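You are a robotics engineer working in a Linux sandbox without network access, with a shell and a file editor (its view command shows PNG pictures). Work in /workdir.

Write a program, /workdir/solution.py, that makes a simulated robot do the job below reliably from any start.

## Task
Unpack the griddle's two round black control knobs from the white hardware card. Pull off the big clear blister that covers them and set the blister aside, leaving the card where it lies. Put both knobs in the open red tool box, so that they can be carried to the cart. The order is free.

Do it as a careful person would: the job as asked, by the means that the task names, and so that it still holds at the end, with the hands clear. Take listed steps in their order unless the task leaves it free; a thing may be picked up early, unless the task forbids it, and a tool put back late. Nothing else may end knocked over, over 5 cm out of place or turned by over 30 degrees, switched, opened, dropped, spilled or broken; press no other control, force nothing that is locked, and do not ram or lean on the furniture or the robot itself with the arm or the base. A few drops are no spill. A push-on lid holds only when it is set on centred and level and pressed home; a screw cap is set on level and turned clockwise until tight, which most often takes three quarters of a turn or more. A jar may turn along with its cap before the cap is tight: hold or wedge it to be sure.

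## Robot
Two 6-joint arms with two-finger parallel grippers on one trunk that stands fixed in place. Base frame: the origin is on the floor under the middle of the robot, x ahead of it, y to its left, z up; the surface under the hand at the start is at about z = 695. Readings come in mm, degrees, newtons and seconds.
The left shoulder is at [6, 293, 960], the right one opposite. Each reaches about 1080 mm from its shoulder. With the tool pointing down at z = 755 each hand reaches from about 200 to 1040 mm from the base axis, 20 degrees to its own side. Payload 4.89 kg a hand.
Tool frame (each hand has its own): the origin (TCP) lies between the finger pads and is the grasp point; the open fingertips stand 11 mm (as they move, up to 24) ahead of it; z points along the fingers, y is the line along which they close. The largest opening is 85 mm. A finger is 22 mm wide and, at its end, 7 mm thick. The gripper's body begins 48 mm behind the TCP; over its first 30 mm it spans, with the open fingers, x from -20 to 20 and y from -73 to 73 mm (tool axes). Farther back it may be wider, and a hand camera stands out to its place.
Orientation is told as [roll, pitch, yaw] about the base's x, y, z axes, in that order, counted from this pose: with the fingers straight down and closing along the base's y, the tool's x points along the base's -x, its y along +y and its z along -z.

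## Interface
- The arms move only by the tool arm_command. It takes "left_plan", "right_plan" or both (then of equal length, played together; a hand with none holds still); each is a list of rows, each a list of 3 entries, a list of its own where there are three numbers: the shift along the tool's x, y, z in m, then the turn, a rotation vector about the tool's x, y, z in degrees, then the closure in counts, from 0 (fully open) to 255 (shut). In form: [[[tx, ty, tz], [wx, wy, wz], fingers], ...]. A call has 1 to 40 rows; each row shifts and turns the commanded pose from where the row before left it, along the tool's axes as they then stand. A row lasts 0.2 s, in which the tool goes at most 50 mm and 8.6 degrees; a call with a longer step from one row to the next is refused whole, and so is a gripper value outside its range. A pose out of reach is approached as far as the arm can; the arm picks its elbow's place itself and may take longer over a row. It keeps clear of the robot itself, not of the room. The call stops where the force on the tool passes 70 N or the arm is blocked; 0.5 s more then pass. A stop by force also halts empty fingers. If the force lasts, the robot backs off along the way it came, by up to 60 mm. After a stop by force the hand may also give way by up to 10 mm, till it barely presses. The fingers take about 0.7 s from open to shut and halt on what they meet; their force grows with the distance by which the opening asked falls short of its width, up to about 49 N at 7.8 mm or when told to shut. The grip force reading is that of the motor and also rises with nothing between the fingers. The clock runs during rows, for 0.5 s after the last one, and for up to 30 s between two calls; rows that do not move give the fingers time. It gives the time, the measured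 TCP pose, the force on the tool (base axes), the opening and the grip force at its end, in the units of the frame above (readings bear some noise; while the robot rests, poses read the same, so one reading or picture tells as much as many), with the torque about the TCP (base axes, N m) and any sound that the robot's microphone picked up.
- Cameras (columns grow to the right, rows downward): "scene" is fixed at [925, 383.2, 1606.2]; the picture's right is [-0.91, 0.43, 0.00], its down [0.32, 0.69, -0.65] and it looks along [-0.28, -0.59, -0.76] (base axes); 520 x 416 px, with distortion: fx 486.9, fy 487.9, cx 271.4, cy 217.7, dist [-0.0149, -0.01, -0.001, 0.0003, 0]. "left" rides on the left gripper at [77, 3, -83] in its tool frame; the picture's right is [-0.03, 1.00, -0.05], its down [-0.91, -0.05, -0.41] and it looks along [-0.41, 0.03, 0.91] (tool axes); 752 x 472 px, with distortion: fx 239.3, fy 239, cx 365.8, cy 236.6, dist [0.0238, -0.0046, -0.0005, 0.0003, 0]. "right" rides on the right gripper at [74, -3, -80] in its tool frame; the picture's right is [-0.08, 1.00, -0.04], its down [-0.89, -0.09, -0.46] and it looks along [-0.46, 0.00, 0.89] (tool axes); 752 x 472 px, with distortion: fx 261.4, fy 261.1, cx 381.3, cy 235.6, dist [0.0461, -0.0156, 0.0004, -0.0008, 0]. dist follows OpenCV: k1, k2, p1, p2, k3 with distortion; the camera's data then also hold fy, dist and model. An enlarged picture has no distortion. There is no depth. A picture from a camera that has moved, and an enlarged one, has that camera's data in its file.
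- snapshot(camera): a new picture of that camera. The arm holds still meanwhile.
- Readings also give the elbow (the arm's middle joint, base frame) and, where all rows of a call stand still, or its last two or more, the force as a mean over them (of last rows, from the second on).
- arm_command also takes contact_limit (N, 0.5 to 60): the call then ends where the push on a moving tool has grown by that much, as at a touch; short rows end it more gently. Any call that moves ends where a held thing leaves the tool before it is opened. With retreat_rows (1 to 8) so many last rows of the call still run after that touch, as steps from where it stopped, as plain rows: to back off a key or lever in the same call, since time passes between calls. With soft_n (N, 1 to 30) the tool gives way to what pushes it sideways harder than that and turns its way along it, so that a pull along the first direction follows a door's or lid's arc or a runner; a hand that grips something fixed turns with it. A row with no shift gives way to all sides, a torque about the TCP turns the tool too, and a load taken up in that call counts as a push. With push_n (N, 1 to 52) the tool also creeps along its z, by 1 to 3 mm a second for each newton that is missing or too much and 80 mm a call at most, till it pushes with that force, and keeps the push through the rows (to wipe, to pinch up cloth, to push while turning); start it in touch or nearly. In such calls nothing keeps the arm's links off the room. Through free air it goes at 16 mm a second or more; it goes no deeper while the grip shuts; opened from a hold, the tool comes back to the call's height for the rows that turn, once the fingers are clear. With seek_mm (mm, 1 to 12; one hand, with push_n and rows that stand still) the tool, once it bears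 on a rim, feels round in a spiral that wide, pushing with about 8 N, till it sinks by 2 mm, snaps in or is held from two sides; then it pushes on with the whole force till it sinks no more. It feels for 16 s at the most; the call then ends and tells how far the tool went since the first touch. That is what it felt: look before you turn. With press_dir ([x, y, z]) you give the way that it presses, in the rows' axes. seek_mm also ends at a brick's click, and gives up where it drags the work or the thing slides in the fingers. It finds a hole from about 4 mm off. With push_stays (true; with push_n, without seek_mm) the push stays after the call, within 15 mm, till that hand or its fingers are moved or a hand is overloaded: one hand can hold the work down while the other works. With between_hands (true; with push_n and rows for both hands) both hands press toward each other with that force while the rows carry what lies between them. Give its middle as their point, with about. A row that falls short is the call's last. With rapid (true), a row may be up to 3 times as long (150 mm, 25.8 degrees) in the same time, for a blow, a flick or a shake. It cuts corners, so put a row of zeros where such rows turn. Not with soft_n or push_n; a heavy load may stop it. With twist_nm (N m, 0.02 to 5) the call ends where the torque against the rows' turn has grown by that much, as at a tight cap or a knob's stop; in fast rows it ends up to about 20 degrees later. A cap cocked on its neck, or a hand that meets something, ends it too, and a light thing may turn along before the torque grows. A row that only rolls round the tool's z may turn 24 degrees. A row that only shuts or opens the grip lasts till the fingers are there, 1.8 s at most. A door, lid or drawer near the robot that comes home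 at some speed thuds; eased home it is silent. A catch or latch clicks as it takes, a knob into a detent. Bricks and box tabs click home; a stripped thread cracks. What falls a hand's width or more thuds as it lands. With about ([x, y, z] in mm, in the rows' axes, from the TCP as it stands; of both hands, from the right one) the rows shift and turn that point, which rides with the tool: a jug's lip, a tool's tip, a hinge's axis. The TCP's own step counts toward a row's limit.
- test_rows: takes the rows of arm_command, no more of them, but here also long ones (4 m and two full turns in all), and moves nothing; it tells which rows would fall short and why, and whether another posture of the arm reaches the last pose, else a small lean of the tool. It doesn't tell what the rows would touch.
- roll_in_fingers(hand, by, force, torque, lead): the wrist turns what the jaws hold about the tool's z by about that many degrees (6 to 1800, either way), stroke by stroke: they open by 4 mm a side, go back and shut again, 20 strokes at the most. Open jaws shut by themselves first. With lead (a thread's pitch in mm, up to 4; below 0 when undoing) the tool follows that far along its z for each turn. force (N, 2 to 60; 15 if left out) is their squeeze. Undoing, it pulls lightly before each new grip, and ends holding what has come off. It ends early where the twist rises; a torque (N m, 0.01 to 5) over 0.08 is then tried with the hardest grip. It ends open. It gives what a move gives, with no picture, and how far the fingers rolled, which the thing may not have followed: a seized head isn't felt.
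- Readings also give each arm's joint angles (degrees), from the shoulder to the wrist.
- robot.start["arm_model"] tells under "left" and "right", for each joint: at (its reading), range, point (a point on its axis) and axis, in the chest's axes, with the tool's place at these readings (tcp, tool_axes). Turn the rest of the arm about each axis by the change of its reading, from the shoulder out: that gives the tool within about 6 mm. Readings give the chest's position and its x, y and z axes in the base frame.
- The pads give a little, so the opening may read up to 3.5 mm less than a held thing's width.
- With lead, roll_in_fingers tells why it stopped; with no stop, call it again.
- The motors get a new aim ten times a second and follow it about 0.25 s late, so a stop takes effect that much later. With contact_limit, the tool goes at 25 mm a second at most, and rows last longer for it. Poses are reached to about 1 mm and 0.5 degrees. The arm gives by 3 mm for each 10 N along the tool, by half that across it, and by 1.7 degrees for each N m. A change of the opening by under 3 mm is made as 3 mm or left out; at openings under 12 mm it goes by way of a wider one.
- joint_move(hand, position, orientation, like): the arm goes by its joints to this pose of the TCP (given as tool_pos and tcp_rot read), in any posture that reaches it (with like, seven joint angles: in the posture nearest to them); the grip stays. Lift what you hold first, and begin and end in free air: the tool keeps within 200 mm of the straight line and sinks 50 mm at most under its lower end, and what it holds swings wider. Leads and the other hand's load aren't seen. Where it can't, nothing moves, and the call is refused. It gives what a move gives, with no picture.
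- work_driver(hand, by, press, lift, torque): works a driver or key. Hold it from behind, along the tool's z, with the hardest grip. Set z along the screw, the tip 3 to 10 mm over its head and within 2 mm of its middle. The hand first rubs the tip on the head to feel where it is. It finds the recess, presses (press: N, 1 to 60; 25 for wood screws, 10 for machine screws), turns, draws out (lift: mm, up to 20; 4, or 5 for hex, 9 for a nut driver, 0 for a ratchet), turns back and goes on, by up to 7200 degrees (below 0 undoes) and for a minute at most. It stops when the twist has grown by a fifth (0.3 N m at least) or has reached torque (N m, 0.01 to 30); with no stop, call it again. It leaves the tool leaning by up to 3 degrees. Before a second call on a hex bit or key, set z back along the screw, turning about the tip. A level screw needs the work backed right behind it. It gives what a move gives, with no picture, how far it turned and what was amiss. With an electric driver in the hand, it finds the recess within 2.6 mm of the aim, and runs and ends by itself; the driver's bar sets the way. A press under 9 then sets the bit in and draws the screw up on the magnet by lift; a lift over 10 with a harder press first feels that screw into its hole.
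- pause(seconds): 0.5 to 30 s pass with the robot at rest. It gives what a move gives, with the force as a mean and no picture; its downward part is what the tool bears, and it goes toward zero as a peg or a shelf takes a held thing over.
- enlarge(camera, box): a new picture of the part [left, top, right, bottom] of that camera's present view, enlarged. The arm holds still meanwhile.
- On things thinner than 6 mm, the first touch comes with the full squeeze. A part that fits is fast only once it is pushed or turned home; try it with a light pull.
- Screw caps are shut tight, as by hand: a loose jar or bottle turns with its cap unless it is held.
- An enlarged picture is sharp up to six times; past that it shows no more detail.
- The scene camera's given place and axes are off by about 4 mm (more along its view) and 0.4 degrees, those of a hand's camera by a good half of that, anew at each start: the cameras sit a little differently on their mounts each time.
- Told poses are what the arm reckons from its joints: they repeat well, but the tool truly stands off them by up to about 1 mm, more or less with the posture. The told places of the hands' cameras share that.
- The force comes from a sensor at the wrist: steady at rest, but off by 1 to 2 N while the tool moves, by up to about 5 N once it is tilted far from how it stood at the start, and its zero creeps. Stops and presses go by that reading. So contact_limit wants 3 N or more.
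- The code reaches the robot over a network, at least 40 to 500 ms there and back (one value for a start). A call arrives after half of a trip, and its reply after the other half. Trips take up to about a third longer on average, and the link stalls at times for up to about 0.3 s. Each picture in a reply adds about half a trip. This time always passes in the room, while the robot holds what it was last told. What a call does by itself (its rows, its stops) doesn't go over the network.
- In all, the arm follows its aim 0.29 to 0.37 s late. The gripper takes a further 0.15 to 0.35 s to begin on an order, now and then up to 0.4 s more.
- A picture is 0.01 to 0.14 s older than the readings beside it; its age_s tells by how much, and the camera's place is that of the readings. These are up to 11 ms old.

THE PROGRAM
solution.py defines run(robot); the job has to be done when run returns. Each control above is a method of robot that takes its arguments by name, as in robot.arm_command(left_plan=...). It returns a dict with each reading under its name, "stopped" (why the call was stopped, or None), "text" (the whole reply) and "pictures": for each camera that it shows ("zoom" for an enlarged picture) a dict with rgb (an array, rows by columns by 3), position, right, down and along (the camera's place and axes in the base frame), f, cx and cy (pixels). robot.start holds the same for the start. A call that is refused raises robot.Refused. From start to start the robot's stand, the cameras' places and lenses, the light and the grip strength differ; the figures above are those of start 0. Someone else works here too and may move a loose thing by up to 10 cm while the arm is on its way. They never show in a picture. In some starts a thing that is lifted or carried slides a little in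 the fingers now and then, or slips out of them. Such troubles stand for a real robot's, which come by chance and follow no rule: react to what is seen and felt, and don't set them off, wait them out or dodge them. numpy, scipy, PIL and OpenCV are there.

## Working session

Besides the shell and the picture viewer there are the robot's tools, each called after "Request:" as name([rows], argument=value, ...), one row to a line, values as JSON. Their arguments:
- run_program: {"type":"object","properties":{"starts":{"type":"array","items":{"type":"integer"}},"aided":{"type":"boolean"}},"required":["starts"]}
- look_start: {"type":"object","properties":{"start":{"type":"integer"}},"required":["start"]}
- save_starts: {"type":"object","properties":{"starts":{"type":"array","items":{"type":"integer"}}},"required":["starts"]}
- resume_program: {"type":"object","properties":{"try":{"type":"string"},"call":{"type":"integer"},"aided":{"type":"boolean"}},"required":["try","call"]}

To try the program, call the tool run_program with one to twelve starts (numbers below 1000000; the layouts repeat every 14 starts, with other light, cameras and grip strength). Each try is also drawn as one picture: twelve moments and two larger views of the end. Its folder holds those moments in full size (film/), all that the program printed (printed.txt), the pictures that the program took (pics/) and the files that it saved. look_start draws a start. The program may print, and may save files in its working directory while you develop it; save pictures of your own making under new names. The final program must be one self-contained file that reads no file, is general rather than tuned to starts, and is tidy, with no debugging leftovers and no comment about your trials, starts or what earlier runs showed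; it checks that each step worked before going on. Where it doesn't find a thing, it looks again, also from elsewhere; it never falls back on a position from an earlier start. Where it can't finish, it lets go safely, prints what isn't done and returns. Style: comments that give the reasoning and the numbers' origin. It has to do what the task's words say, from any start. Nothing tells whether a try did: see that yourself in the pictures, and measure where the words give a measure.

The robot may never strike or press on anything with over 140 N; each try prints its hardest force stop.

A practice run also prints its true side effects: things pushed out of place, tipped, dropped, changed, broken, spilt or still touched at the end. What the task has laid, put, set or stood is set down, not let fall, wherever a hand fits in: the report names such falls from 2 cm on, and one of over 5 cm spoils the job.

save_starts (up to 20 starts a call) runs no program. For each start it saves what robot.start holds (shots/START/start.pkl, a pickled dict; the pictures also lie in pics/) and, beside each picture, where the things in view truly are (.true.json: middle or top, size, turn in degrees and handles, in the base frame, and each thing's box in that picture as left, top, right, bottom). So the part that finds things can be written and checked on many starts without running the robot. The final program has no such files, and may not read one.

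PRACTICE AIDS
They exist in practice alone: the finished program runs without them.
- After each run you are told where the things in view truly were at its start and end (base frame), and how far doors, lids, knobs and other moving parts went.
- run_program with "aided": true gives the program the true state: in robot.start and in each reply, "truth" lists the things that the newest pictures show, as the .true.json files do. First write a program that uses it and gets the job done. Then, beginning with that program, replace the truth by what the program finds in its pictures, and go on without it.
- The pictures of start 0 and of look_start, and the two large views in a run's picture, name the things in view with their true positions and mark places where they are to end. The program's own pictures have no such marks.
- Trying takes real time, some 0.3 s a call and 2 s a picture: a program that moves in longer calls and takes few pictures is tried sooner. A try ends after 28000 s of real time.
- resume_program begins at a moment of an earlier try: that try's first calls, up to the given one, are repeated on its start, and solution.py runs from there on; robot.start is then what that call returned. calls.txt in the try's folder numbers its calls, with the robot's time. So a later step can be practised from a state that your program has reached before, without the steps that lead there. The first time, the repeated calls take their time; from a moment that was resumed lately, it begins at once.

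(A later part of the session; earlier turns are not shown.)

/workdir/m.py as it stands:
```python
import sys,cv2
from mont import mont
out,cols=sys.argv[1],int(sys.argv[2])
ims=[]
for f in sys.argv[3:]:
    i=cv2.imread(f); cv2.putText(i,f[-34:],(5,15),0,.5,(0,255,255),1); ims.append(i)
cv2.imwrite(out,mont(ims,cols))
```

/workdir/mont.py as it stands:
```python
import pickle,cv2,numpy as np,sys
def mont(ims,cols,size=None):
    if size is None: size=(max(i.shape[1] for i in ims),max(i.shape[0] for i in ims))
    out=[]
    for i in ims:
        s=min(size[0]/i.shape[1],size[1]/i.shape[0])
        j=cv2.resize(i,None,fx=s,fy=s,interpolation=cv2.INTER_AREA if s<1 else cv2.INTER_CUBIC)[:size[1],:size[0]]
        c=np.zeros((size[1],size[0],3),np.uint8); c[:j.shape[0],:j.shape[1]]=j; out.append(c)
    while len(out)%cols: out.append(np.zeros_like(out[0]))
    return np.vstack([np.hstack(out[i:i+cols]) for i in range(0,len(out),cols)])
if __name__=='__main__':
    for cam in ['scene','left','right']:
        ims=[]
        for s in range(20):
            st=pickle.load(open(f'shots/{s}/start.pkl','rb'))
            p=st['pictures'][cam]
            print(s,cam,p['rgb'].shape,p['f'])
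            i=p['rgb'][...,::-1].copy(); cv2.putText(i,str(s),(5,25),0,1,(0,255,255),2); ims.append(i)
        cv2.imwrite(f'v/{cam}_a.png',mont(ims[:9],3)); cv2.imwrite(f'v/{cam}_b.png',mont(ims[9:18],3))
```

View /workdir/v/a.png

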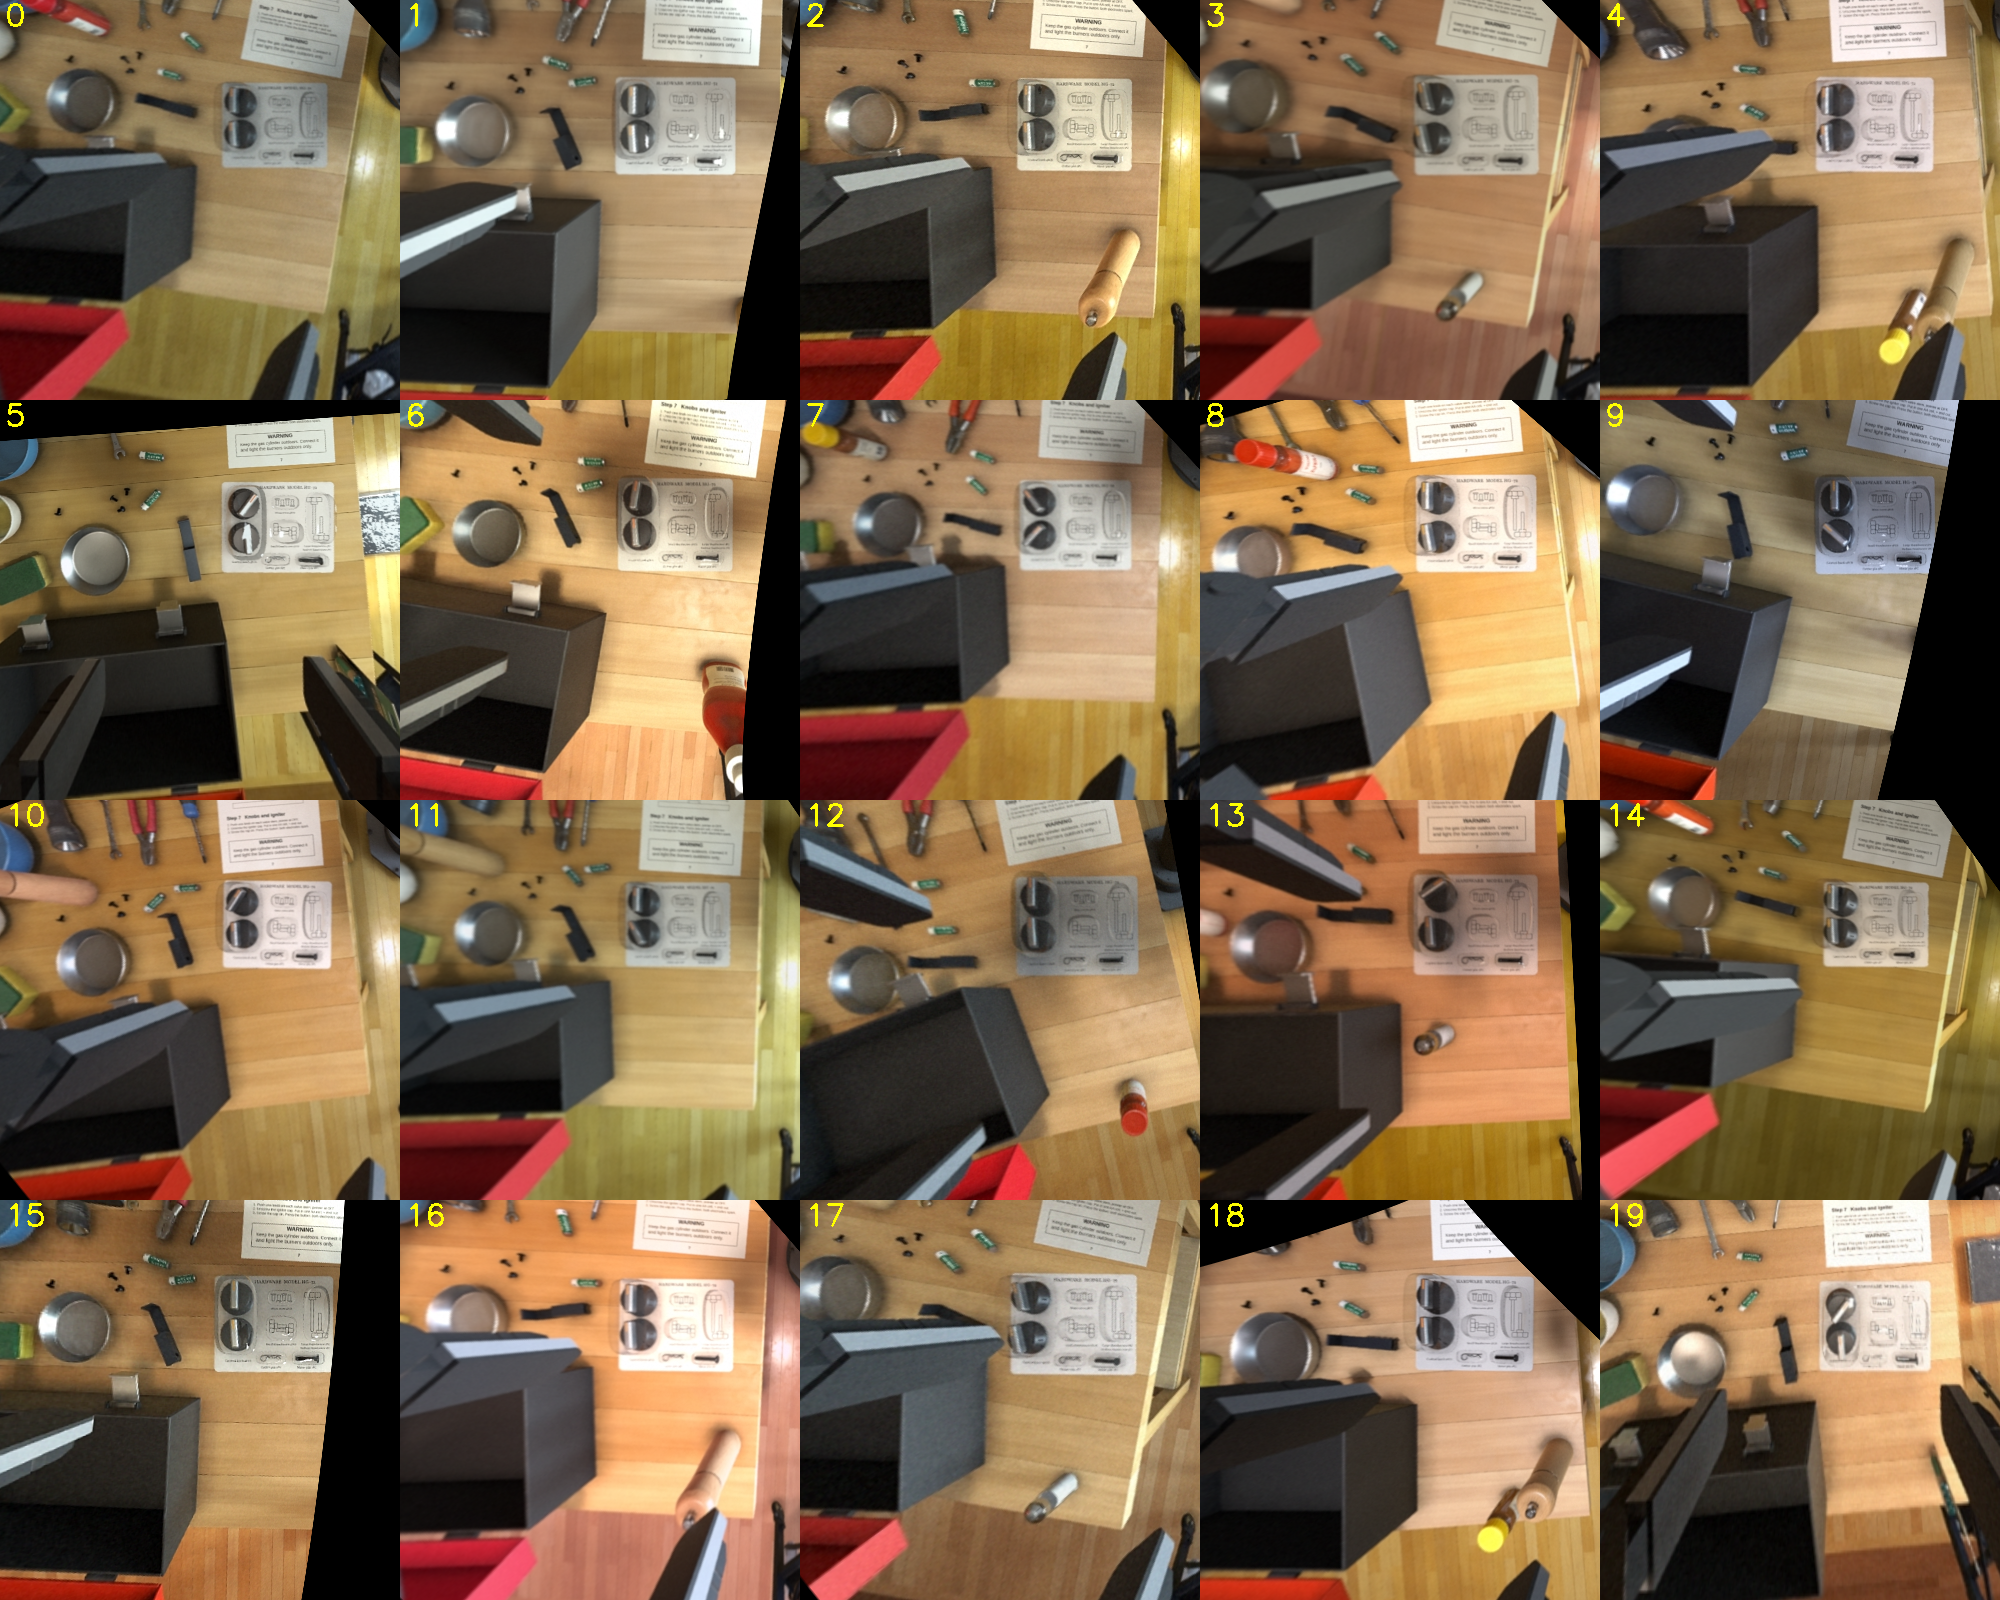

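```bash
cd /workdir; mkdir -p src; cat > src/b_arm.py <<'E'
# --------------------------------------------------------------------------
# Geometry
# --------------------------------------------------------------------------

UP = np.array([0.0, 0.0, 1.0])
FINGERS_DOWN = np.diag([-1.0, 1.0, -1.0])  # the tool's axes at roll = pitch = yaw = 0


class Trouble(Exception):
    """A step did not work; the text says which."""


def norm(v):
    return np.linalg.norm(v, axis=-1)


def wrap(angle):
    return (angle + 180.0) % 360.0 - 180.0


def heading(yaw):
    """The level unit vector at this yaw."""
    a = np.radians(yaw)
    return np.stack([np.cos(a), np.sin(a), np.zeros_like(a)], -1)


def yaw_of(v):
    return np.degrees(np.arctan2(v[..., 1], v[..., 0]))


def turn(rotvec):
    return Rotation.from_rotvec(np.asarray(rotvec, float), degrees=True).as_matrix()


def tool_frame(yaw, pitch=0.0):
    """Tool axes with a level closing line.

    The camera sits opposite to the heading; a positive pitch lays the wrist
    over toward the heading, a negative one toward the camera.
    """
    return turn(yaw * UP) @ FINGERS_DOWN @ turn([0.0, pitch, 0.0])


def yaw_and_lean(frame):
    """Split tool axes into a yaw and a level rotation vector that follows it."""
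    axis = np.cross(-UP, frame[:, 2])
    lean = axis * np.degrees(np.arctan2(norm(axis), -frame[2, 2])) / max(norm(axis), 1e-9)
    return float(yaw_of(-(turn(-lean) @ frame)[:, 0])), lean


@dataclass
class Placed:
    """A level frame on the bench: u runs along its yaw, v to the left of that."""
    x: float
    y: float
    z: float
    yaw: float

    def at(self, u=0.0, v=0.0, height=0.0):
        return self.to_base(np.stack(np.broadcast_arrays(u, v, height), -1))

    def axes(self):
        return np.array([heading(self.yaw), heading(self.yaw + 90), UP])

    def to_base(self, points):
        return np.asarray(points, float) @ self.axes() + [self.x, self.y, self.z]

    def to_own(self, points):
        return (np.asarray(points, float) - [self.x, self.y, self.z]) @ self.axes().T


@dataclass
class Card(Placed):
    """The card's top face; u points away from the knob blister."""
    length: float

    def spot(self, share, height=0.0):
        """The point at (u, v), given in card lengths."""
        return self.at(share[0] * self.length, share[1] * self.length, height)

    def corners(self):
        return np.array([self.spot((a * 0.5, b * CARD_WIDTH / 2)) for a, b in CORNER_SIGNS])


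@dataclass
class Box(Placed):
    """The tool box's foot; u points from the latches to the hinge."""
    width: float
    length: float
    height: float

    def corners(self, height=0.0):
        return np.array([self.at(a * self.width / 2, b * self.length / 2, height) for a, b in CORNER_SIGNS])

    def clearance(self, centres, radii):
        """The least gap between these spheres and the walls, latches and lid."""
        a, b, h = self.width / 2, self.length / 2, self.height
        slabs = [((-a, -b, 0), (-a, b, h)), ((-a, -b, 0), (a, -b, h)), ((-a, b, 0), (a, b, h)),
                 # The open latches stand some 50 mm out of the front wall.
                 ((-a - 50, -0.65 * b, 0.5 * h), (-a, 0.65 * b, h)),
                 # The lid is as high as the box is wide, and leans back from the hinge.
                 ((a, -b, 0), (a + 100, b, h + 2 * a))]
        own = self.to_own(centres)
        return np.min([(norm(own - np.clip(own, low, high)) - radii).min(-1) for low, high in slabs], 0)


# --------------------------------------------------------------------------
# The arms
# --------------------------------------------------------------------------

def tip_ahead(opening):
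    """How far the fingertips stand ahead of the TCP: 11 mm open, 24 shut, on an arc."""
    return float(np.interp(opening, [0, 30, 50, 65, 75, 85], [24, 23.5, 21.5, 18.5, 15.5, 11]))


def hand_spheres(place, frame):
    """Centres and radii of spheres that cover a hand, for one pose or for many."""
    spheres = np.array(
        [(0, s * y, z, r) for s in (-1, 1) for y, z, r in ((46, 0, 14), (50, -28, 18), (53, -62, 24))]  # fingers
        + [(0, 0, z, 48) for z in (-105, -150, -195, -240)]  # palm and wrist
        + [(-35, 0, -95, 28), (78, 0, -88, 26), (55, 0, -115, 20)], float)  # housing, camera, bracket
    return np.asarray(place)[..., None, :] + np.einsum('...ij,kj->...ki', frame, spheres[:, :3]), spheres[:, 3]


def gap_between(first, second):
    """The least gap between two sets of spheres."""
    (centres_a, radii_a), (centres_b, radii_b) = first, second
    return float((norm(centres_a[:, None] - centres_b) - radii_a[:, None] - radii_b).min())


class Link:
    """The way to the robot; keeps the newest readings."""

    def __init__(self, robot):
        self.robot = robot
        self.readings = dict(robot.start)

    def call(self, control, **arguments):
        try:
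            reply = getattr(self.robot, control)(**arguments)
        except self.robot.Refused as refusal:
            raise Trouble(f'{control} was refused ({refusal})') from refusal
        self.readings.update(reply)
        return reply


class Arm:
    """One arm: what it can reach, and moves given in the base frame."""

    def __init__(self, link, name):
        self.link, self.name = link, name
        self.side = 1.0 if name == 'left' else -1.0
        start = link.readings
        model = start['arm_model'][name]
        points, hinge = np.array(model['point']), np.array(model['axis'][1])

        def span(i, j):
            return norm(np.cross(points[j] - points[i], hinge))

        self.base = np.array(start['chest position']) + points[0] @ np.array(start['chest axes'])
        self.upper_arm, self.forearm = span(1, 3), span(3, 4)
        self.wrist_offset = abs((points[6] - points[0]) @ hinge)
        self.wrist_link = norm(points[6] - points[5])
        self.hand_length = norm(np.array(model['tcp']) - points[6])
        self.aim = self.place, self.frame
        self.opening = WIDE_OPEN

    def reading(self, what):
        return np.array(self.link.readings[f'{self.name}_{what}'], float)

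    @property
    def place(self):
        return self.reading('tool_pos')

    @property
    def frame(self):
        return Rotation.from_euler('xyz', self.reading('tcp_rot'), degrees=True).as_matrix() @ FINGERS_DOWN

    @property
    def width(self):
        return float(self.reading('grip_width'))

    @property
    def force(self):
        return self.reading('wrist_force')

    def posture(self, place, frame):
        """Solve the elbow-up posture for one pose or many.

        Returns the length by which the arm could still stretch (far below 0
        where a joint's range forbids the pose) and the corners of the arm's
        middle line. Shoulder, elbow and first wrist joint have parallel axes,
        so they make a triangle in an upright plane.
        """
        along = frame[..., 2]
        wrist = place - self.hand_length * along
        distance = np.maximum(norm((wrist - self.base)[..., :2]), self.wrist_offset + 1)
        bearing = yaw_of(wrist - self.base) + self.side * np.degrees(np.arcsin(self.wrist_offset / distance))
        across = heading(bearing + 90)
        swivel = np.cross(along, across)
        swivel = swivel / norm(swivel)[..., None]
        inward = -self.side * self.wrist_offset * across
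        knee = wrist - self.wrist_link * swivel
        shoulder = self.base + inward
        stretch = norm(knee - shoulder)
        line = (knee - shoulder) / stretch[..., None]
        foot = np.minimum((stretch ** 2 + self.upper_arm ** 2 - self.forearm ** 2) / (2 * stretch), self.upper_arm)
        rise = np.sqrt(self.upper_arm ** 2 - foot ** 2)
        elbow = shoulder + foot[..., None] * line + rise[..., None] * np.cross(line, across)
        roll = np.degrees(np.arctan2((swivel * frame[..., 1]).sum(-1), -(swivel * frame[..., 0]).sum(-1)))
        # The last joint ends at 175 degrees; nearer than 230 mm the hand meets the shoulder.
        allowed = (np.abs(roll) < 160) & (distance > 230)
        spare = np.where(allowed, self.upper_arm + self.forearm - stretch, -1000.0)
        return spare, [shoulder, elbow, elbow - inward, knee - inward, knee, wrist]

    def reaches(self, place, frame):
        return self.posture(place, frame)[0] > SPARE_STRETCH

    def spheres(self, place, frame):
        """Spheres that cover the arm and its hand; the links are some 100 mm thick."""
        corners = self.posture(place, frame)[1]
        links = [a + t * (b - a) for a, b, count in zip(corners, corners[1:], (8, 2, 7, 3, 2))
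                 for t in np.arange(count) / count]
        hand, radii = hand_spheres(place, frame)
        return np.concatenate([np.stack(links, -2), hand], -2), np.r_[[55.0] * len(links), radii]

    def way(self, place, frame, speed):
        """Poses, one for each row, on the straight way from the present aim."""
        ends = []
        for p, f in (self.aim, (place, frame)):
            yaw, lean = yaw_and_lean(f)
            # Counting the yaw from the arm's bearing never crosses the wrist's stop.
            bearing = yaw_of(p - self.hand_length * f[:, 2] - self.base) + self.side * 12
            ends.append(np.r_[p, lean, bearing + wrap(yaw - bearing)])
        change = ends[1] - ends[0]
        # A row lasts 0.2 s and may turn by 8.6 degrees.
        count = int(np.ceil(max(norm(change[:3]) / (0.2 * speed), (norm(change[3:6]) + abs(change[6])) / 8, 1)))
        steps = np.ones(count) if speed <= GUARDED else np.r_[0.15, 0.5, np.ones(count), 0.5, 0.15]
        states = [ends[0] + share * change for share in np.cumsum(steps) / steps.sum()]
        return [(s[:3], turn(s[3:6]) @ tool_frame(s[6])) for s in states]

    def play(self, rows, **options):
        closure = int(np.clip(round(255 * (1 - self.opening / WIDE_OPEN)), 0, 255))
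        plan = [[[float(x) / 1000 for x in shift], [float(x) for x in spin], closure] for shift, spin in rows]
        return self.link.call('arm_command', **{f'{self.name}_plan': plan}, **options)

    def try_move(self, place, frame=None, speed=None, **options):
        """Go straight to a pose. Returns why the robot stopped short, or None."""
        frame = self.aim[1] if frame is None else frame
        poses = [self.aim] + self.way(np.asarray(place, float), frame, speed or BRISK)
        rows = [(f0.T @ (p1 - p0), Rotation.from_matrix(f0.T @ f1).as_rotvec(degrees=True))
                for (p0, f0), (p1, f1) in zip(poses, poses[1:])]
        stopped = None
        while rows and not stopped:
            stopped, rows = self.play(rows[:40], **options)['stopped'], rows[40:]
        self.aim = poses[-1]
        # Under the loads of this job the arm gives by less than 12 mm.
        if not stopped and norm(self.place - self.aim[0]) > 12:
            stopped = 'it fell short of its aim'
        if stopped:
            self.aim = self.place, self.frame
        return stopped

    def move(self, place, frame=None, speed=None):
        stopped = self.try_move(place, frame, speed)
        if stopped:
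            raise Trouble(f'the {self.name} arm stopped on its way ({stopped})')

    def rise_to(self, z, speed=None):
        if self.aim[0][2] < z - 1:
            self.move(np.r_[self.aim[0][:2], z], speed=speed)

    def feel_down_to(self, z, speed, force=4.0):
        """Lower the tool to this height. Returns why it stopped sooner, or None."""
        return self.try_move(np.r_[self.aim[0][:2], z], speed=speed, contact_limit=force)

    def set_opening(self, opening):
        self.opening = float(np.clip(opening, 0, WIDE_OPEN))
        return self.play([(np.zeros(3), np.zeros(3))])


E
cat > src/aided_head.py <<'E'
import pickle
from dataclasses import dataclass, astuple, replace
import cv2
import numpy as np
from scipy.spatial.transform import Rotation
CARD_WIDTH=.808; CORNER_SIGNS=((-1,-1),(1,-1),(1,1),(-1,1))
WIDE_OPEN=85.3; SPARE_STRETCH=15; BRISK=220; CARRY=130; GUARDED=25; GENTLE=10
BLISTER_MIDDLE=(-.306,.06); BLISTER_WIDTH=.322; BLISTER_LENGTH=.63
HOLD_MIDDLE=(.10,.226); HOLD_SPAN=.228
E
cat > src/dbg.py <<'E'

import pickle as _pk
_log=open('log.txt','w'); _pics=[]; TRUTH={}
def dbg(*a): print(*a,file=_log,flush=True)
def _note(r):
    seen={}
    for t in r.get('truth') or []: seen.setdefault(t['name'],[]).append(t)
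    TRUTH.update(seen)
_call=Link.call
def _dcall(self,control,**kw):
    r=_call(self,control,**kw); _note(r); R=self.readings
    _dcall.n+=1
    if control=='arm_command':
        h='left' if 'left_plan' in kw else 'right'
        tail=r['text'].split('chest axes')[1].split(']]',1)[1].strip().replace('\n',' | ')
        dbg(_dcall.n,R['clock'],h[0],len(kw[h+'_plan']),R[h+'_tool_pos'],R[h+'_tcp_rot'],'F',R[h+'_wrist_force'],'w',R[h+'_grip_width'],R[h+'_grip_force'],tail.replace("the force on the tool changed by as much as was asked; the commanded pose now lies on the row's line, as far along as the tool got",'TOUCH'),
            *(['#',[(t['centre'],t['tilt']) for n in('knob blister','control knob') for t in TRUTH.get(n,[])]] if TRUTH else []))
    elif r.get('pictures'):
        for k,p in r['pictures'].items():
            _pics.append(dict(cam=kw['camera'],kind=k,call=_dcall.n,truth=r.get('truth'),readings={a:b for a,b in R.items() if a.startswith(('left_','right_'))},meta={a:b for a,b in p.items() if a!='rgb'}))
        _pk.dump(_pics,open('pics.pkl','wb')); dbg(_dcall.n,R['clock'],control,kw,'pic',len(_pics)-1)
    else: dbg(_dcall.n,control,r['text'][:200] if control=='test_rows' else '')
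    return r
_dcall.n=0
Link.call=_dcall
E
cat > src/aided_job.py <<'E'

def tcard():
    c=TRUTH['hardware card'][0]; return Card(*c['centre'][:2],c['foot_top_z'][0]+1,c['yaw'],c['size'][0])
def tbox():
    c=TRUTH['tool box'][0]; return Box(*c['centre'][:2],c['foot_top_z'][0],c['yaw']+90,c['size'][1],c['size'][0],c['size'][2])
def plan_drop(arm,box,grip_h,taken):
    us,vs=np.meshgrid(np.arange(-box.width/2+55,box.width/2-55,12),np.arange(-box.length/2+55,box.length/2-55,12))
    P=box.at(us.ravel(),vs.ravel(),grip_h)
    for t in taken: P=P[norm((P-t)[:,:2])>95]
    best=(-1e9,)
    bear=float(yaw_of(box.at()-arm.base))
    for lean in (0,5,10,15,20):
        for yaw in np.arange(0,360,30)+box.yaw:
            F=turn(-lean*heading(bear+90))@tool_frame(yaw)
            ok=arm.reaches(P,F)&arm.reaches(P+UP*(box.height+30),F)
            cl=np.min([box.clearance(*hand_spheres(P+UP*h,F)) for h in (0,40)],0)
            sc=np.where(ok,np.minimum(cl,35)-1.5*lean-.01*norm(P-arm.place)-.02*abs(wrap(yaw-yaw_and_lean(arm.frame)[0])),-1e9)
            i=np.argmax(sc)
            if sc[i]>best[0]: best=(sc[i],P[i],F,lean,cl[i])
    return best
def run(robot):
    link=Link(robot); _note(robot.start)
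    arms=[Arm(link,n) for n in('left','right')]
    card=tcard(); box=tbox()
    arms.sort(key=lambda a:-plan_drop(a,box,25,[])[0]+.01*norm(a.base-card.at()))
    dbg([(a.name,plan_drop(a,box,25,[])[::3]) for a in arms])
    A,H=arms
    snap=lambda a=A:link.call('snapshot',camera=a.name)
    scene=lambda:link.call('snapshot',camera='scene')
    park=np.array([450,H.side*420,card.z+400])
    H.move(park,tool_frame(0))
    bear=float(yaw_of(card.at()-A.base))+A.side*12
    gy=min([card.yaw+90,card.yaw-90],key=lambda y:abs(wrap(y-bear)))
    for y in (bear-100,bear,bear+100)[::1 if wrap(gy-bear)>0 else -1]:
        A.move(card.at(0,0,210)+10*heading(y),tool_frame(y)); snap()
    # box look
    bb=float(yaw_of(box.at()-A.base))
    for dv,dz in ((0,380),):
        F=tool_frame(bb,-5)
        p=box.at(-40,0,dz)
        while not A.reaches(p,F): p=p-10*heading(bb)
        A.rise_to(card.z+300)
        A.move(p,F); snap()
    card=tcard(); box=tbox(); L=card.length
    aside=card.at(10,-.404*L-.16*L-30)
    opts=[(abs(pi)+.01*abs(wrap(y-bear)),pi,y) for pi in (0,-10,10,-20,20) for y in (card.yaw,card.yaw+180) if A.reaches(aside+UP*41,tool_frame(y,pi)) and A.reaches(aside+UP*130,tool_frame(y,pi)) and box.clearance(*hand_spheres(aside+UP*41,tool_frame(y,pi)))>15]
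    _,pitch,ay=min(opts); dbg('pitch',pitch,ay)
    F=tool_frame(float(yaw_of(aside-A.base)),0);p=aside+UP*280
    while not A.reaches(p,F): p=p-10*heading(yaw_of(aside-A.base))
    A.move(p,F);snap()
    Fg=tool_frame(gy,pitch)
    A.move(card.spot(BLISTER_MIDDLE,170),Fg); snap()
    for k in range(3):
        card=tcard()
        Fh=tool_frame(card.yaw+180,-33); H.opening=HOLD_SPAN*L-7
        ph=card.spot(HOLD_MIDDLE)-Fh@[11,0,tip_ahead(H.opening)]
        dbg('spare',H.posture(ph,Fh)[0],H.posture(ph+UP*70,Fh)[0],'gap',[gap_between(H.spheres(ph+UP*a,Fh),A.spheres(card.spot(BLISTER_MIDDLE,b),Fg)) for a,b in((70,170),(0,170),(0,100),(0,41))])
        if k==0: H.move(ph+UP*150+heading(yaw_of(H.base-ph))*120,Fh)
        else: A.move(card.spot(BLISTER_MIDDLE,170),Fg)
        H.move(ph+UP*60,Fh); snap()
        if norm(tcard().at()-card.at())<3: break
        dbg('CARD MOVED')
    H.move(ph+UP*12); H.feel_down_to(ph[2]-10,GENTLE); H.move(H.aim[0]-7*UP,speed=GUARDED)
    A.move(card.spot(BLISTER_MIDDLE,120),Fg); snap(); scene()
    card=tcard()
    A.move(card.spot(BLISTER_MIDDLE,70),Fg)
    A.feel_down_to(card.z+39,15); A.set_opening(.322*L-9)
    A.try_move(A.aim[0]+UP*15,speed=GENTLE); A.try_move(A.aim[0]+UP*50,speed=60); snap()
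    H.move(H.aim[0]+UP*40,speed=60); H.move(ph+UP*150+heading(yaw_of(H.base-ph))*120,Fh); H.move(park,tool_frame(0))
    if not A.try_move(aside+UP*104,tool_frame(ay,pitch),speed=CARRY):
        snap()
        A.try_move(aside+UP*60,speed=60); A.feel_down_to(card.z+25,GENTLE)
    else: snap();scene()
    A.set_opening(85.3); A.move(np.r_[A.aim[0][:2],card.z+130],speed=60); snap(); scene()
    taken=[]
    for k in range(4):
        card=tcard()
        A.move(card.spot(BLISTER_MIDDLE,190)+40*heading(gy),tool_frame(gy)); snap(); scene()
        box=tbox()
        ks=[t for t in TRUTH['control knob'] if (np.abs(box.to_own(t['centre'])[:2])>[box.width/2,box.length/2]).any()]
        if not ks: break
        t=ks[0]; p=np.array(t['centre']); p[2]=card.z+24
        A.opening=t['size'][1]+16
        A.move(p+UP*60); snap()
        t2=min(TRUTH['control knob'],key=lambda q:norm(np.array(q['centre'])-p))
        if norm(np.array(t2['centre'])-t['centre'])>3: dbg('KNOB MOVED'); continue
        A.move(p+UP*35); A.feel_down_to(p[2],GUARDED); A.set_opening(t['size'][1]-10)
        s,q,F,lean,cl=plan_drop(A,box,28,taken); dbg('drop',s,q,lean,cl)
        top=box.z+box.height+55
        if A.try_move(np.r_[p[:2],top],speed=CARRY) or A.try_move(np.r_[q[:2],top],F,speed=CARRY):
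            snap();scene();A.set_opening(85);A.rise_to(top);continue
        snap();scene()
        if not A.try_move(q+UP*25,speed=CARRY): A.feel_down_to(q[2]-15,GENTLE)
        A.set_opening(t['size'][1]+14); taken.append(q); A.rise_to(top,speed=CARRY); snap()
E
cat src/aided_head.py src/b_arm.py src/dbg.py src/aided_job.py > solution.py
```

```text
(no output)
```

Request:
run_program(starts=[1,2,5], aided=true)

```text
start 1: the program crashed; ended at 35 s after 16 calls; force stops 0; side effects: none; picture: runs/005_start1/film.png
truly, at the start (base frame, mm): hardware card middle [421.0, 482.0, 823.0], turned -172.0 degrees; control knob middle [500.0, 443.0, 830.0], turned -172.0 degrees; tool box middle [737.0, 782.0, 878.0], turned 6.0 degrees; control knob middle [491.0, 513.0, 830.0], turned -168.0 degrees; instruction sheet middle [402.0, 200.0, 807.0], its own corners [[505.0, 359.0, 807.0], [273.0, 339.0, 808.0], [299.0, 40.0, 807.0], [531.0, 60.0, 807.0]], 100% lying open; knob blister middle [495.0, 478.0, 832.0], turned -172.0 degrees; cross screwdriver middle [579.0, 236.0, 823.0], turned 77.0 degrees; shear pin blister middle [343.0, 540.0, 818.0], turned -172.0 degrees; cotter pin blister middle [417.0, 550.0, 812.0], turned -172.0 degrees; shear pin middle [345.0, 542.0, 814.0], turned 6.0 degrees; cotter pin middle [417.0, 552.0, 809.0], turned 42.0 degrees; sprung leg of the cotter pin middle [415.0, 550.0, 809.0], turned to -0.0 degrees (shut 0.0, open 12.0); left tool box latch middle [638.0, 630.0, 908.0], turned to 80.0 degrees (shut 0.0, open 80.0); pliers middle [658.0, 255.0, 816.0], turned 80.0 degrees
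truly, at the end (base frame, mm): hardware card middle [421.0, 482.0, 823.0], turned -172.0 degrees; control knob middle [500.0, 443.0, 830.0], turned -172.0 degrees; tool box middle [737.0, 782.0, 878.0], turned 6.0 degrees; control knob middle [491.0, 513.0, 830.0], turned -168.0 degrees; knob blister middle [495.0, 478.0, 832.0], turned -172.0 degrees; shear pin blister middle [343.0, 540.0, 818.0], turned -172.0 degrees; shear pin middle [345.0, 542.0, 814.0], turned 6.0 degrees; cotter pin blister middle [417.0, 550.0, 812.0], turned -172.0 degrees; cotter pin middle [417.0, 552.0, 809.0], turned 42.0 degrees; sprung leg of the cotter pin middle [415.0, 550.0, 809.0], turned to -0.0 degrees (shut 0.0, open 12.0); penlight battery middle [613.0, 421.0, 814.0], turned 106.0 degrees; tank hook middle [633.0, 536.0, 823.0], turned 121.0 degrees; left tool box latch middle [638.0, 630.0, 908.0], turned to 80.0 degrees (shut 0.0, open 80.0); instruction sheet middle [402.0, 200.0, 807.0], its own corners [[505.0, 359.0, 807.0], [273.0, 339.0, 808.0], [299.0, 40.0, 807.0], [531.0, 60.0, 807.0]], 100% lying open; penlight battery middle [669.0, 393.0, 814.0], turned 79.0 degrees; cross screwdriver middle [579.0, 236.0, 823.0], turned 77.0 degrees
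truly, parts that move: sprung leg of the cotter pin turns from 0 (shut) to 12 (open) degrees: -0 at the start, -0 to -0 on the way, -0 at the end; left tool box latch turns from 0 (shut) to 80 (open) degrees: 80 at the start, 80 to 80 on the way, 80 at the end; tool box lid turns from 0 (shut) to 105 (open) degrees: 105 at the start, 105 to 105 on the way, 105 at the end; right tool box latch turns from 0 (shut) to 80 (open) degrees: 80 at the start, 80 to 80 on the way, 80 at the end; right bench drawer slides from 0 (shut) to 356 (open) mm: 0 at the start, 0 to 0 on the way, 0 at the end
Traceback (most recent call last):
  File "solution.py", line 375, in run
    H.move(ph+UP*60,Fh); snap()
    ~~~~~~^^^^^^^^^^^^^
  File "solution.py", line 276, in move
    raise Trouble(f'the {self.name} arm stopped on its way ({stopped})')
<run_path>.Trouble: the right arm stopped on its way (it fell short of its aim)

start 2: the program crashed; ended at 22 s after 9 calls; force stops 0; side effects: none; picture: runs/005_start2/film.png
truly, at the start (base frame, mm): hardware card middle [622.0, -17.0, 781.0], turned 139.0 degrees; control knob middle [643.0, -99.0, 788.0], turned 139.0 degrees; tool box middle [1044.0, -118.0, 828.0], turned -39.0 degrees; control knob middle [688.0, -48.0, 788.0], turned 143.0 degrees; salt mill middle [701.0, 228.0, 860.0], turned -51.0 degrees; shear pin blister middle [616.0, 75.0, 776.0], turned 139.0 degrees; shear pin middle [619.0, 75.0, 773.0], turned -43.0 degrees; penlight battery middle [656.0, -313.0, 773.0], turned -24.0 degrees; cross screwdriver middle [518.0, -337.0, 783.0], turned 31.0 degrees; cotter pin blister middle [669.0, 28.0, 771.0], turned 139.0 degrees; penlight battery middle [700.0, -194.0, 773.0], turned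 48.0 degrees; sprung leg of the cotter pin middle [668.0, 30.0, 768.0], turned to -0.0 degrees (shut 0.0, open 12.0); cotter pin middle [670.0, 29.0, 768.0], turned -18.0 degrees; knob blister middle [665.0, -73.0, 790.0], turned 139.0 degrees; left tool box latch middle [862.0, -144.0, 854.0], turned to 80.0 degrees (shut 0.0, open 80.0); instruction sheet middle [406.0, -211.0, 766.0], its own corners [[589.0, -190.0, 766.0], [431.0, -29.0, 766.0], [223.0, -232.0, 766.0], [381.0, -393.0, 766.0]], 100% lying open
truly, at the end (base frame, mm): hardware card middle [622.0, -17.0, 781.0], turned 139.0 degrees; control knob middle [643.0, -99.0, 788.0], turned 139.0 degrees; tool box middle [1044.0, -118.0, 828.0], turned -39.0 degrees; control knob middle [688.0, -48.0, 788.0], turned 143.0 degrees; left tool box latch middle [862.0, -144.0, 854.0], turned to 80.0 degrees (shut 0.0, open 80.0); tank hook middle [775.0, -182.0, 780.0], turned 146.0 degrees; right tool box latch middle [1057.0, -301.0, 854.0], turned to 80.0 degrees (shut 0.0, open 80.0); tool box lid middle [1161.0, 27.0, 987.0], turned to 105.0 degrees (shut 0.0, open 105.0); knob blister middle [665.0, -73.0, 790.0], turned 139.0 degrees; steel parts dish middle [915.0, -282.0, 778.0], turned 46.0 degrees; penlight battery middle [700.0, -194.0, 773.0], turned 48.0 degrees; shelf screw middle [804.0, -303.0, 770.0], turned 66.0 degrees; shelf screw middle [797.0, -329.0, 770.0], turned -174.0 degrees; shelf screw middle [767.0, -319.0, 770.0], turned 121.0 degrees; cotter pin blister middle [669.0, 28.0, 771.0], turned 139.0 degrees; cotter pin middle [670.0, 29.0, 768.0], turned -18.0 degrees
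truly, parts that move: sprung leg of the cotter pin turns from 0 (shut) to 12 (open) degrees: -0 at the start, -0 to -0 on the way, -0 at the end; left tool box latch turns from 0 (shut) to 80 (open) degrees: 80 at the start, 80 to 80 on the way, 80 at the end; right tool box latch turns from 0 (shut) to 80 (open) degrees: 80 at the start, 80 to 80 on the way, 80 at the end; tool box lid turns from 0 (shut) to 105 (open) degrees: 105 at the start, 105 to 105 on the way, 105 at the end
Traceback (most recent call last):
  File "solution.py", line 358, in run
    A.move(p,F); snap()
    ~~~~~~^^^^^
  File "solution.py", line 276, in move
    raise Trouble(f'the {self.name} arm stopped on its way ({stopped})')
<run_path>.Trouble: the right arm stopped on its way (it fell short of its aim)

start 5: the program ran to its end; ended at 134 s after 73 calls; force stops 0; side effects: none; picture: runs/005_start5/film.png
truly, at the start (base frame, mm): hardware card middle [495.0, -435.0, 744.0], turned 89.0 degrees; control knob middle [448.0, -502.0, 749.0], turned 52.0 degrees; tool box middle [758.0, -735.0, 789.0], turned -85.0 degrees; control knob middle [514.0, -503.0, 749.0], turned 93.0 degrees; left tool box latch middle [624.0, -640.0, 815.0], turned to 80.0 degrees (shut 0.0, open 80.0); knob blister middle [481.0, -502.0, 752.0], turned 89.0 degrees; tank hook middle [533.0, -610.0, 742.0], turned 11.0 degrees; penlight battery middle [437.0, -684.0, 736.0], turned 46.0 degrees; shelf screw middle [456.0, -742.0, 734.0], turned 24.0 degrees; cotter pin blister middle [558.0, -440.0, 734.0], turned 89.0 degrees; shelf screw middle [420.0, -730.0, 734.0], turned 79.0 degrees; cotter pin middle [559.0, -441.0, 731.0], turned -72.0 degrees; sprung leg of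 the cotter pin middle [558.0, -439.0, 731.0], turned to -0.0 degrees (shut 0.0, open 12.0); penlight battery middle [352.0, -680.0, 736.0], turned -9.0 degrees; shelf screw middle [434.0, -756.0, 734.0], turned 144.0 degrees; right tool box latch middle [644.0, -853.0, 815.0], turned to 80.0 degrees (shut 0.0, open 80.0)
truly, at the end (base frame, mm): hardware card middle [496.0, -437.0, 744.0], turned 89.0 degrees; control knob middle [826.0, -693.0, 752.0], turned 161.0 degrees; tool box middle [758.0, -735.0, 789.0], turned -85.0 degrees; control knob middle [771.0, -649.0, 752.0], turned 69.0 degrees; cotter pin blister middle [559.0, -443.0, 734.0], turned 89.0 degrees; left tool box latch middle [624.0, -640.0, 815.0], turned to 80.0 degrees (shut 0.0, open 80.0); cotter pin middle [560.0, -442.0, 731.0], turned -96.0 degrees; sprung leg of the cotter pin middle [559.0, -440.0, 731.0], turned to -0.0 degrees (shut 0.0, open 12.0); tank hook middle [533.0, -610.0, 742.0], turned 11.0 degrees; knob blister middle [650.0, -427.0, 751.0], turned -1.0 degrees; shear pin blister middle [560.0, -374.0, 739.0], turned 89.0 degrees; shear pin middle [561.0, -375.0, 735.0], turned -92.0 degrees; penlight battery middle [437.0, -684.0, 736.0], turned 46.0 degrees; penlight battery middle [352.0, -680.0, 736.0], turned -9.0 degrees; shelf screw middle [456.0, -742.0, 734.0], turned 24.0 degrees; shelf screw middle [420.0, -730.0, 734.0], turned 79.0 degrees
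truly, parts that move: left tool box latch turns from 0 (shut) to 80 (open) degrees: 80 at the start, 80 to 80 on the way, 80 at the end; sprung leg of the cotter pin turns from 0 (shut) to 12 (open) degrees: -0 at the start, -0 to -0 on the way, -0 at the end; right tool box latch turns from 0 (shut) to 80 (open) degrees: 80 at the start, 80 to 80 on the way, 80 at the end; tool box lid turns from 0 (shut) to 105 (open) degrees: 105 at the start, 105 to 105 on the way, 105 at the end; right bench drawer slides from 0 (shut) to 321 (open) mm: 0 at the start, 0 to 0 on the way, 0 at the end
```

```bash
cd /workdir; tail -n 4 runs/005_start1/log.txt; tail -n 3 runs/005_start2/log.txt; grep -v snapshot runs/005_start5/log.txt | sed -n '10,48p' | cut -c1-210; ls runs/005_start5/pics | head -8
```

```text
14 28.4 snapshot {'camera': 'left'} pic 5
spare 82.64371842544676 84.7715613830079 gap [-14.256355776985629, 22.851495719956915, -14.2563557769857, -46.05836896775791]
15 33.5 r 22 [357.1, 313.4, 982.9] [0.0, -33.0, 7.9] F [-1.8, -1.4, 0.1] w 47.2 0.0  # [([495.0, 478.0, 832.0], 0), ([500.0, 443.0, 830.0], 0), ([491.0, 513.0, 830.0], 0)]
16 35.3 r 8 [390.9, 395.7, 916.3] [0.0, -33.0, 7.9] F [-1.9, -1.6, -0.7] w 47.2 0.1  # [([495.0, 478.0, 832.0], 0), ([500.0, 443.0, 830.0], 0), ([491.0, 513.0, 830.0], 0)]
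7 15.7 snapshot {'camera': 'right'} pic 2
8 17.9 r 7 [616.5, -8.3, 1067.1] [0.0, -0.2, 123.5] F [-0.7, 0.3, -0.2] w 85.2 0.2  # [([665.0, -73.0, 790.0], 0), ([643.0, -99.0, 788.0], 0), ([688.0, -48.0, 788.0], 0)]
9 21.5 r 18 [851.6, -140.7, 1127.4] [-1.6, -3.8, 41.6] F [-0.6, 1.0, 0.1] w 85.2 0.0  # [([665.0, -73.0, 790.0], 0), ([643.0, -99.0, 788.0], 0), ([688.0, -48.0, 788.0], 0)]
13 30.0 r 9 [480.7, -502.0, 900.0] [0.1, -0.2, -1.1] F [-0.1, -0.2, 0.7] w 85.3 0.1  # [([481.0, -502.0, 752.0], 0), ([448.0, -502.0, 749.0], 0), ([514.0, -503.0, 749.0], 0)]
spare 92.00779628017824 103.32222841488942 gap [28.748478953352375, 48.998357109440946, 28.748478953352375, 21.21642345104722]
15 35.3 l 22 [395.0, -300.8, 904.3] [-0.2, -32.8, -90.7] F [-0.2, 0.4, -0.2] w 43.5 0.0  # [([481.0, -502.0, 752.0], 0), ([448.0, -502.0, 749.0], 0), ([514.0, -503.0, 749.0], 0)]
16 37.6 l 8 [446.8, -409.3, 814.4] [-0.3, -32.8, -90.7] F [-1.1, 0.5, -0.1] w 43.5 0.2  # [([481.0, -502.0, 752.0], 0), ([448.0, -502.0, 749.0], 0), ([514.0, -503.0, 749.0], 0)]
18 39.6 l 6 [446.9, -409.4, 766.7] [-0.2, -32.9, -90.7] F [-0.7, 0.1, -0.1] w 43.5 0.4  # [([481.0, -502.0, 752.0], 0), ([448.0, -502.0, 749.0], 0), ([514.0, -503.0, 749.0], 0)]
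19 42.0 l 11 [446.9, -409.6, 754.6] [-0.2, -32.9, -90.7] F [-0.9, 0.5, 0.6] w 43.5 0.2 stopped in row 9 (left hand): TOUCH # [([481.0, -502.0, 752.0], 0), ([448.0, -502.0, 749.0], 0), ([514.0, -503.0, 749.0], 0
20 43.2 l 2 [447.0, -409.4, 754.3] [0.1, -33.3, -90.9] F [-2.0, 2.0, 11.8] w 43.5 2.3  # [([481.0, -502.0, 752.0], 0), ([449.0, -502.0, 749.0], 0), ([514.0, -503.0, 749.0], 0)]
21 45.1 r 6 [480.6, -501.4, 849.3] [0.1, -0.2, -1.1] F [-0.4, 0.0, 0.5] w 85.3 0.1  # [([482.0, -503.0, 752.0], 0), ([449.0, -502.0, 749.0], 0), ([515.0, -503.0, 749.0], 0)]
24 47.3 r 6 [482.0, -501.6, 800.0] [0.1, -0.1, -1.1] F [0.1, 0.3, 0.8] w 85.3 0.0  # [([482.0, -503.0, 752.0], 0), ([449.0, -502.0, 749.0], 0), ([515.0, -503.0, 749.0], 0)]
25 50.2 r 11 [482.0, -501.7, 769.2] [0.1, -0.2, -1.1] F [-0.3, 0.1, 0.4] w 85.3 0.1  # [([482.0, -503.0, 752.0], 0), ([449.0, -502.0, 749.0], 0), ([515.0, -503.0, 749.0], 0)]
26 52.4 r 1 [481.9, -501.8, 769.2] [-0.2, -0.2, -1.2] F [-0.2, -0.3, 3.0] w 71.3 92.4 heard: pop # [([482.0, -502.0, 752.0], 0), ([449.0, -502.0, 749.0], 0), ([515.0, -503.0, 749.0], 0)]
27 54.7 r 8 [482.0, -501.1, 783.9] [-0.1, -0.2, -1.1] F [-0.1, -0.2, 0.1] w 71.3 92.2  # [([482.0, -501.0, 767.0], 0), ([449.0, -502.0, 749.0], 0), ([515.0, -503.0, 749.0], 0)]
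28 57.2 r 9 [481.6, -501.2, 834.3] [-0.1, -0.2, -1.1] F [-0.5, 0.1, 0.2] w 71.3 92.0  # [([482.0, -501.0, 817.0], 0), ([449.0, -502.0, 749.0], 0), ([515.0, -503.0, 749.0], 0)]
30 59.8 l 8 [446.4, -409.1, 787.5] [-0.1, -33.0, -90.8] F [-0.5, 0.5, -1.3] w 43.5 0.0  # [([482.0, -501.0, 817.0], 0), ([448.0, -501.0, 749.0], 0), ([514.0, -502.0, 749.0], 0)]
31 62.1 l 8 [394.5, -300.0, 904.0] [0.2, -33.0, -91.1] F [-0.2, -0.5, -0.4] w 43.5 0.1  # [([482.0, -501.0, 817.0], 0), ([448.0, -501.0, 749.0], 0), ([514.0, -502.0, 749.0], 0)]
32 67.3 l 22 [450.4, 421.2, 1127.9] [-0.3, -0.1, -0.4] F [0.0, -0.2, 0.1] w 43.5 0.1  # [([482.0, -501.0, 817.0], 0), ([448.0, -501.0, 749.0], 0), ([514.0, -502.0, 749.0], 0)]
33 71.2 r 16 [650.3, -427.6, 834.2] [0.3, 0.1, -91.3] F [-0.5, -0.4, 0.3] w 62.4 14.1  # [([650.0, -427.0, 815.0], 0), ([448.0, -501.0, 749.0], 0), ([514.0, -502.0, 749.0], 0)]
35 73.7 r 8 [650.5, -427.4, 790.4] [0.3, 0.1, -91.2] F [-0.6, 0.2, 1.0] w 62.4 13.9  # [([650.0, -427.0, 771.0], 1), ([448.0, -501.0, 749.0], 0), ([514.0, -502.0, 749.0], 0)]
36 76.8 r 18 [650.8, -427.2, 770.9] [0.3, 0.0, -91.2] F [0.2, -0.1, 1.3] w 62.4 14.0 stopped in row 13 (right hand): TOUCH # [([650.0, -427.0, 751.0], 0), ([448.0, -501.0, 749.0], 0), ([514.0, -502.0, 749.0], 0
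37 78.3 r 1 [650.8, -427.2, 770.9] [0.3, 0.0, -91.2] F [-0.1, -0.6, 0.6] w 85.3 0.0  # [([650.0, -427.0, 751.0], 0), ([448.0, -501.0, 749.0], 0), ([514.0, -502.0, 749.0], 0)]
38 81.4 r 12 [650.6, -427.8, 860.0] [0.3, 0.0, -91.2] F [0.0, -0.2, 0.3] w 85.3 0.0  # [([650.0, -427.0, 751.0], 0), ([448.0, -501.0, 749.0], 0), ([514.0, -502.0, 749.0], 0)]
41 85.6 r 16 [521.2, -503.5, 920.6] [0.4, -0.1, -1.0] F [0.0, 0.0, 0.1] w 85.3 0.0  # [([650.0, -427.0, 751.0], 0), ([448.0, -501.0, 749.0], 0), ([514.0, -502.0, 749.0], 0)]
44 88.0 r 7 [448.8, -502.0, 813.9] [0.0, 0.0, -1.0] F [-0.1, 0.7, 0.8] w 72.4 0.0  # [([650.0, -427.0, 751.0], 0), ([448.0, -501.0, 749.0], 0), ([514.0, -502.0, 749.0], 0)]
46 89.8 r 5 [448.0, -501.9, 789.1] [0.0, 0.0, -1.0] F [-0.2, 0.1, 0.3] w 72.4 0.1  # [([650.0, -427.0, 751.0], 0), ([448.0, -501.0, 749.0], 0), ([514.0, -502.0, 749.0], 0)]
47 92.0 r 7 [448.5, -501.5, 754.7] [0.0, 0.0, -1.0] F [0.1, 0.0, 0.8] w 72.4 0.0  # [([650.0, -427.0, 751.0], 0), ([448.0, -501.0, 749.0], 0), ([514.0, -502.0, 749.0], 0)]
48 94.1 r 1 [448.7, -501.7, 757.0] [0.0, 0.0, -1.0] F [-1.2, 0.2, 6.9] w 51.9 54.5  # [([650.0, -427.0, 751.0], 0), ([449.0, -501.0, 750.0], 0), ([514.0, -503.0, 749.0], 0)]
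drop 29.45164908727469 [ 758.59834925 -678.73374032  757.        ] 0 34.1006535994248
49 96.9 r 10 [448.4, -501.7, 905.7] [0.1, 0.3, -0.9] F [-0.2, -0.3, 0.1] w 51.2 49.3  # [([650.0, -427.0, 751.0], 0), ([448.0, -502.0, 898.0], 0), ([514.0, -503.0, 749.0], 0)]
50 101.0 r 18 [759.6, -678.4, 904.2] [-0.1, 0.4, -54.9] F [-0.2, 0.4, 0.9] w 44.8 0.1 heard: thud | stopped in row 18 (right hand): the held thing left the tool; the commanded pose is now the measured one # [([
53 102.6 r 1 [759.7, -678.4, 904.1] [0.0, 0.3, -54.9] F [-0.3, 0.1, 0.3] w 84.8 0.4  # [([650.0, -427.0, 751.0], 0), ([807.0, -683.0, 752.0], 142), ([514.0, -503.0, 749.0], 0)]
54 105.5 r 11 [522.0, -504.4, 920.5] [-0.2, -0.2, -1.0] F [-0.3, 0.0, 0.5] w 84.8 0.1  # [([650.0, -427.0, 751.0], 0), ([807.0, -683.0, 752.0], 142), ([514.0, -503.0, 749.0], 0)]
57 107.9 r 7 [513.9, -502.8, 814.1] [-0.1, -0.1, -1.0] F [-0.1, -0.1, 0.4] w 72.0 0.1  # [([650.0, -427.0, 751.0], 0), ([807.0, -683.0, 752.0], 142), ([514.0, -503.0, 749.0], 0)]
59 109.8 r 5 [514.1, -503.1, 789.3] [-0.1, -0.1, -1.0] F [-0.5, 0.2, 0.7] w 72.0 0.0  # [([650.0, -427.0, 751.0], 0), ([807.0, -683.0, 752.0], 142), ([514.0, -503.0, 749.0], 0)]
60 111.9 r 7 [513.7, -503.1, 754.0] [-0.1, -0.1, -1.0] F [-0.2, -0.1, 0.8] w 72.0 0.2  # [([650.0, -427.0, 751.0], 0), ([807.0, -683.0, 752.0], 142), ([514.0, -503.0, 749.0], 0)]
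61 114.1 r 1 [514.7, -503.4, 756.7] [-0.1, -0.3, -1.1] F [-1.6, 0.9, 10.5] w 52.4 55.5  # [([650.0, -427.0, 751.0], 0), ([807.0, -683.0, 752.0], 142), ([515.0, -503.0, 749.0], 0)]
drop 30.022301516355085 [ 768.4609478  -653.77919865  757.        ] 0 33.45001850481381
62 116.9 r 10 [513.8, -503.3, 904.8] [-0.1, -0.2, -1.0] F [-0.3, 0.1, 0.3] w 52.4 54.5  # [([650.0, -427.0, 751.0], 0), ([807.0, -683.0, 752.0], 142), ([514.0, -503.0, 898.0], 0)]
63 120.8 r 16 [768.7, -653.6, 904.7] [0.0, -0.1, -24.8] F [-0.4, -0.2, 0.0] w 52.4 54.3  # [([650.0, -427.0, 751.0], 0), ([807.0, -683.0, 752.0], 142), ([769.0, -654.0, 898.0], 0)]
66 123.6 r 9 [768.4, -653.6, 782.4] [0.0, -0.2, -24.8] F [-0.6, 0.3, 1.8] w 52.4 54.4  # [([650.0, -427.0, 751.0], 0), ([815.0, -686.0, 752.0], 142), ([769.0, -654.0, 775.0], 0)]
000_left.json
000_left.png
000_right.json
000_right.png
000_scene.json
000_scene.png
004_right.json
004_right.png
```

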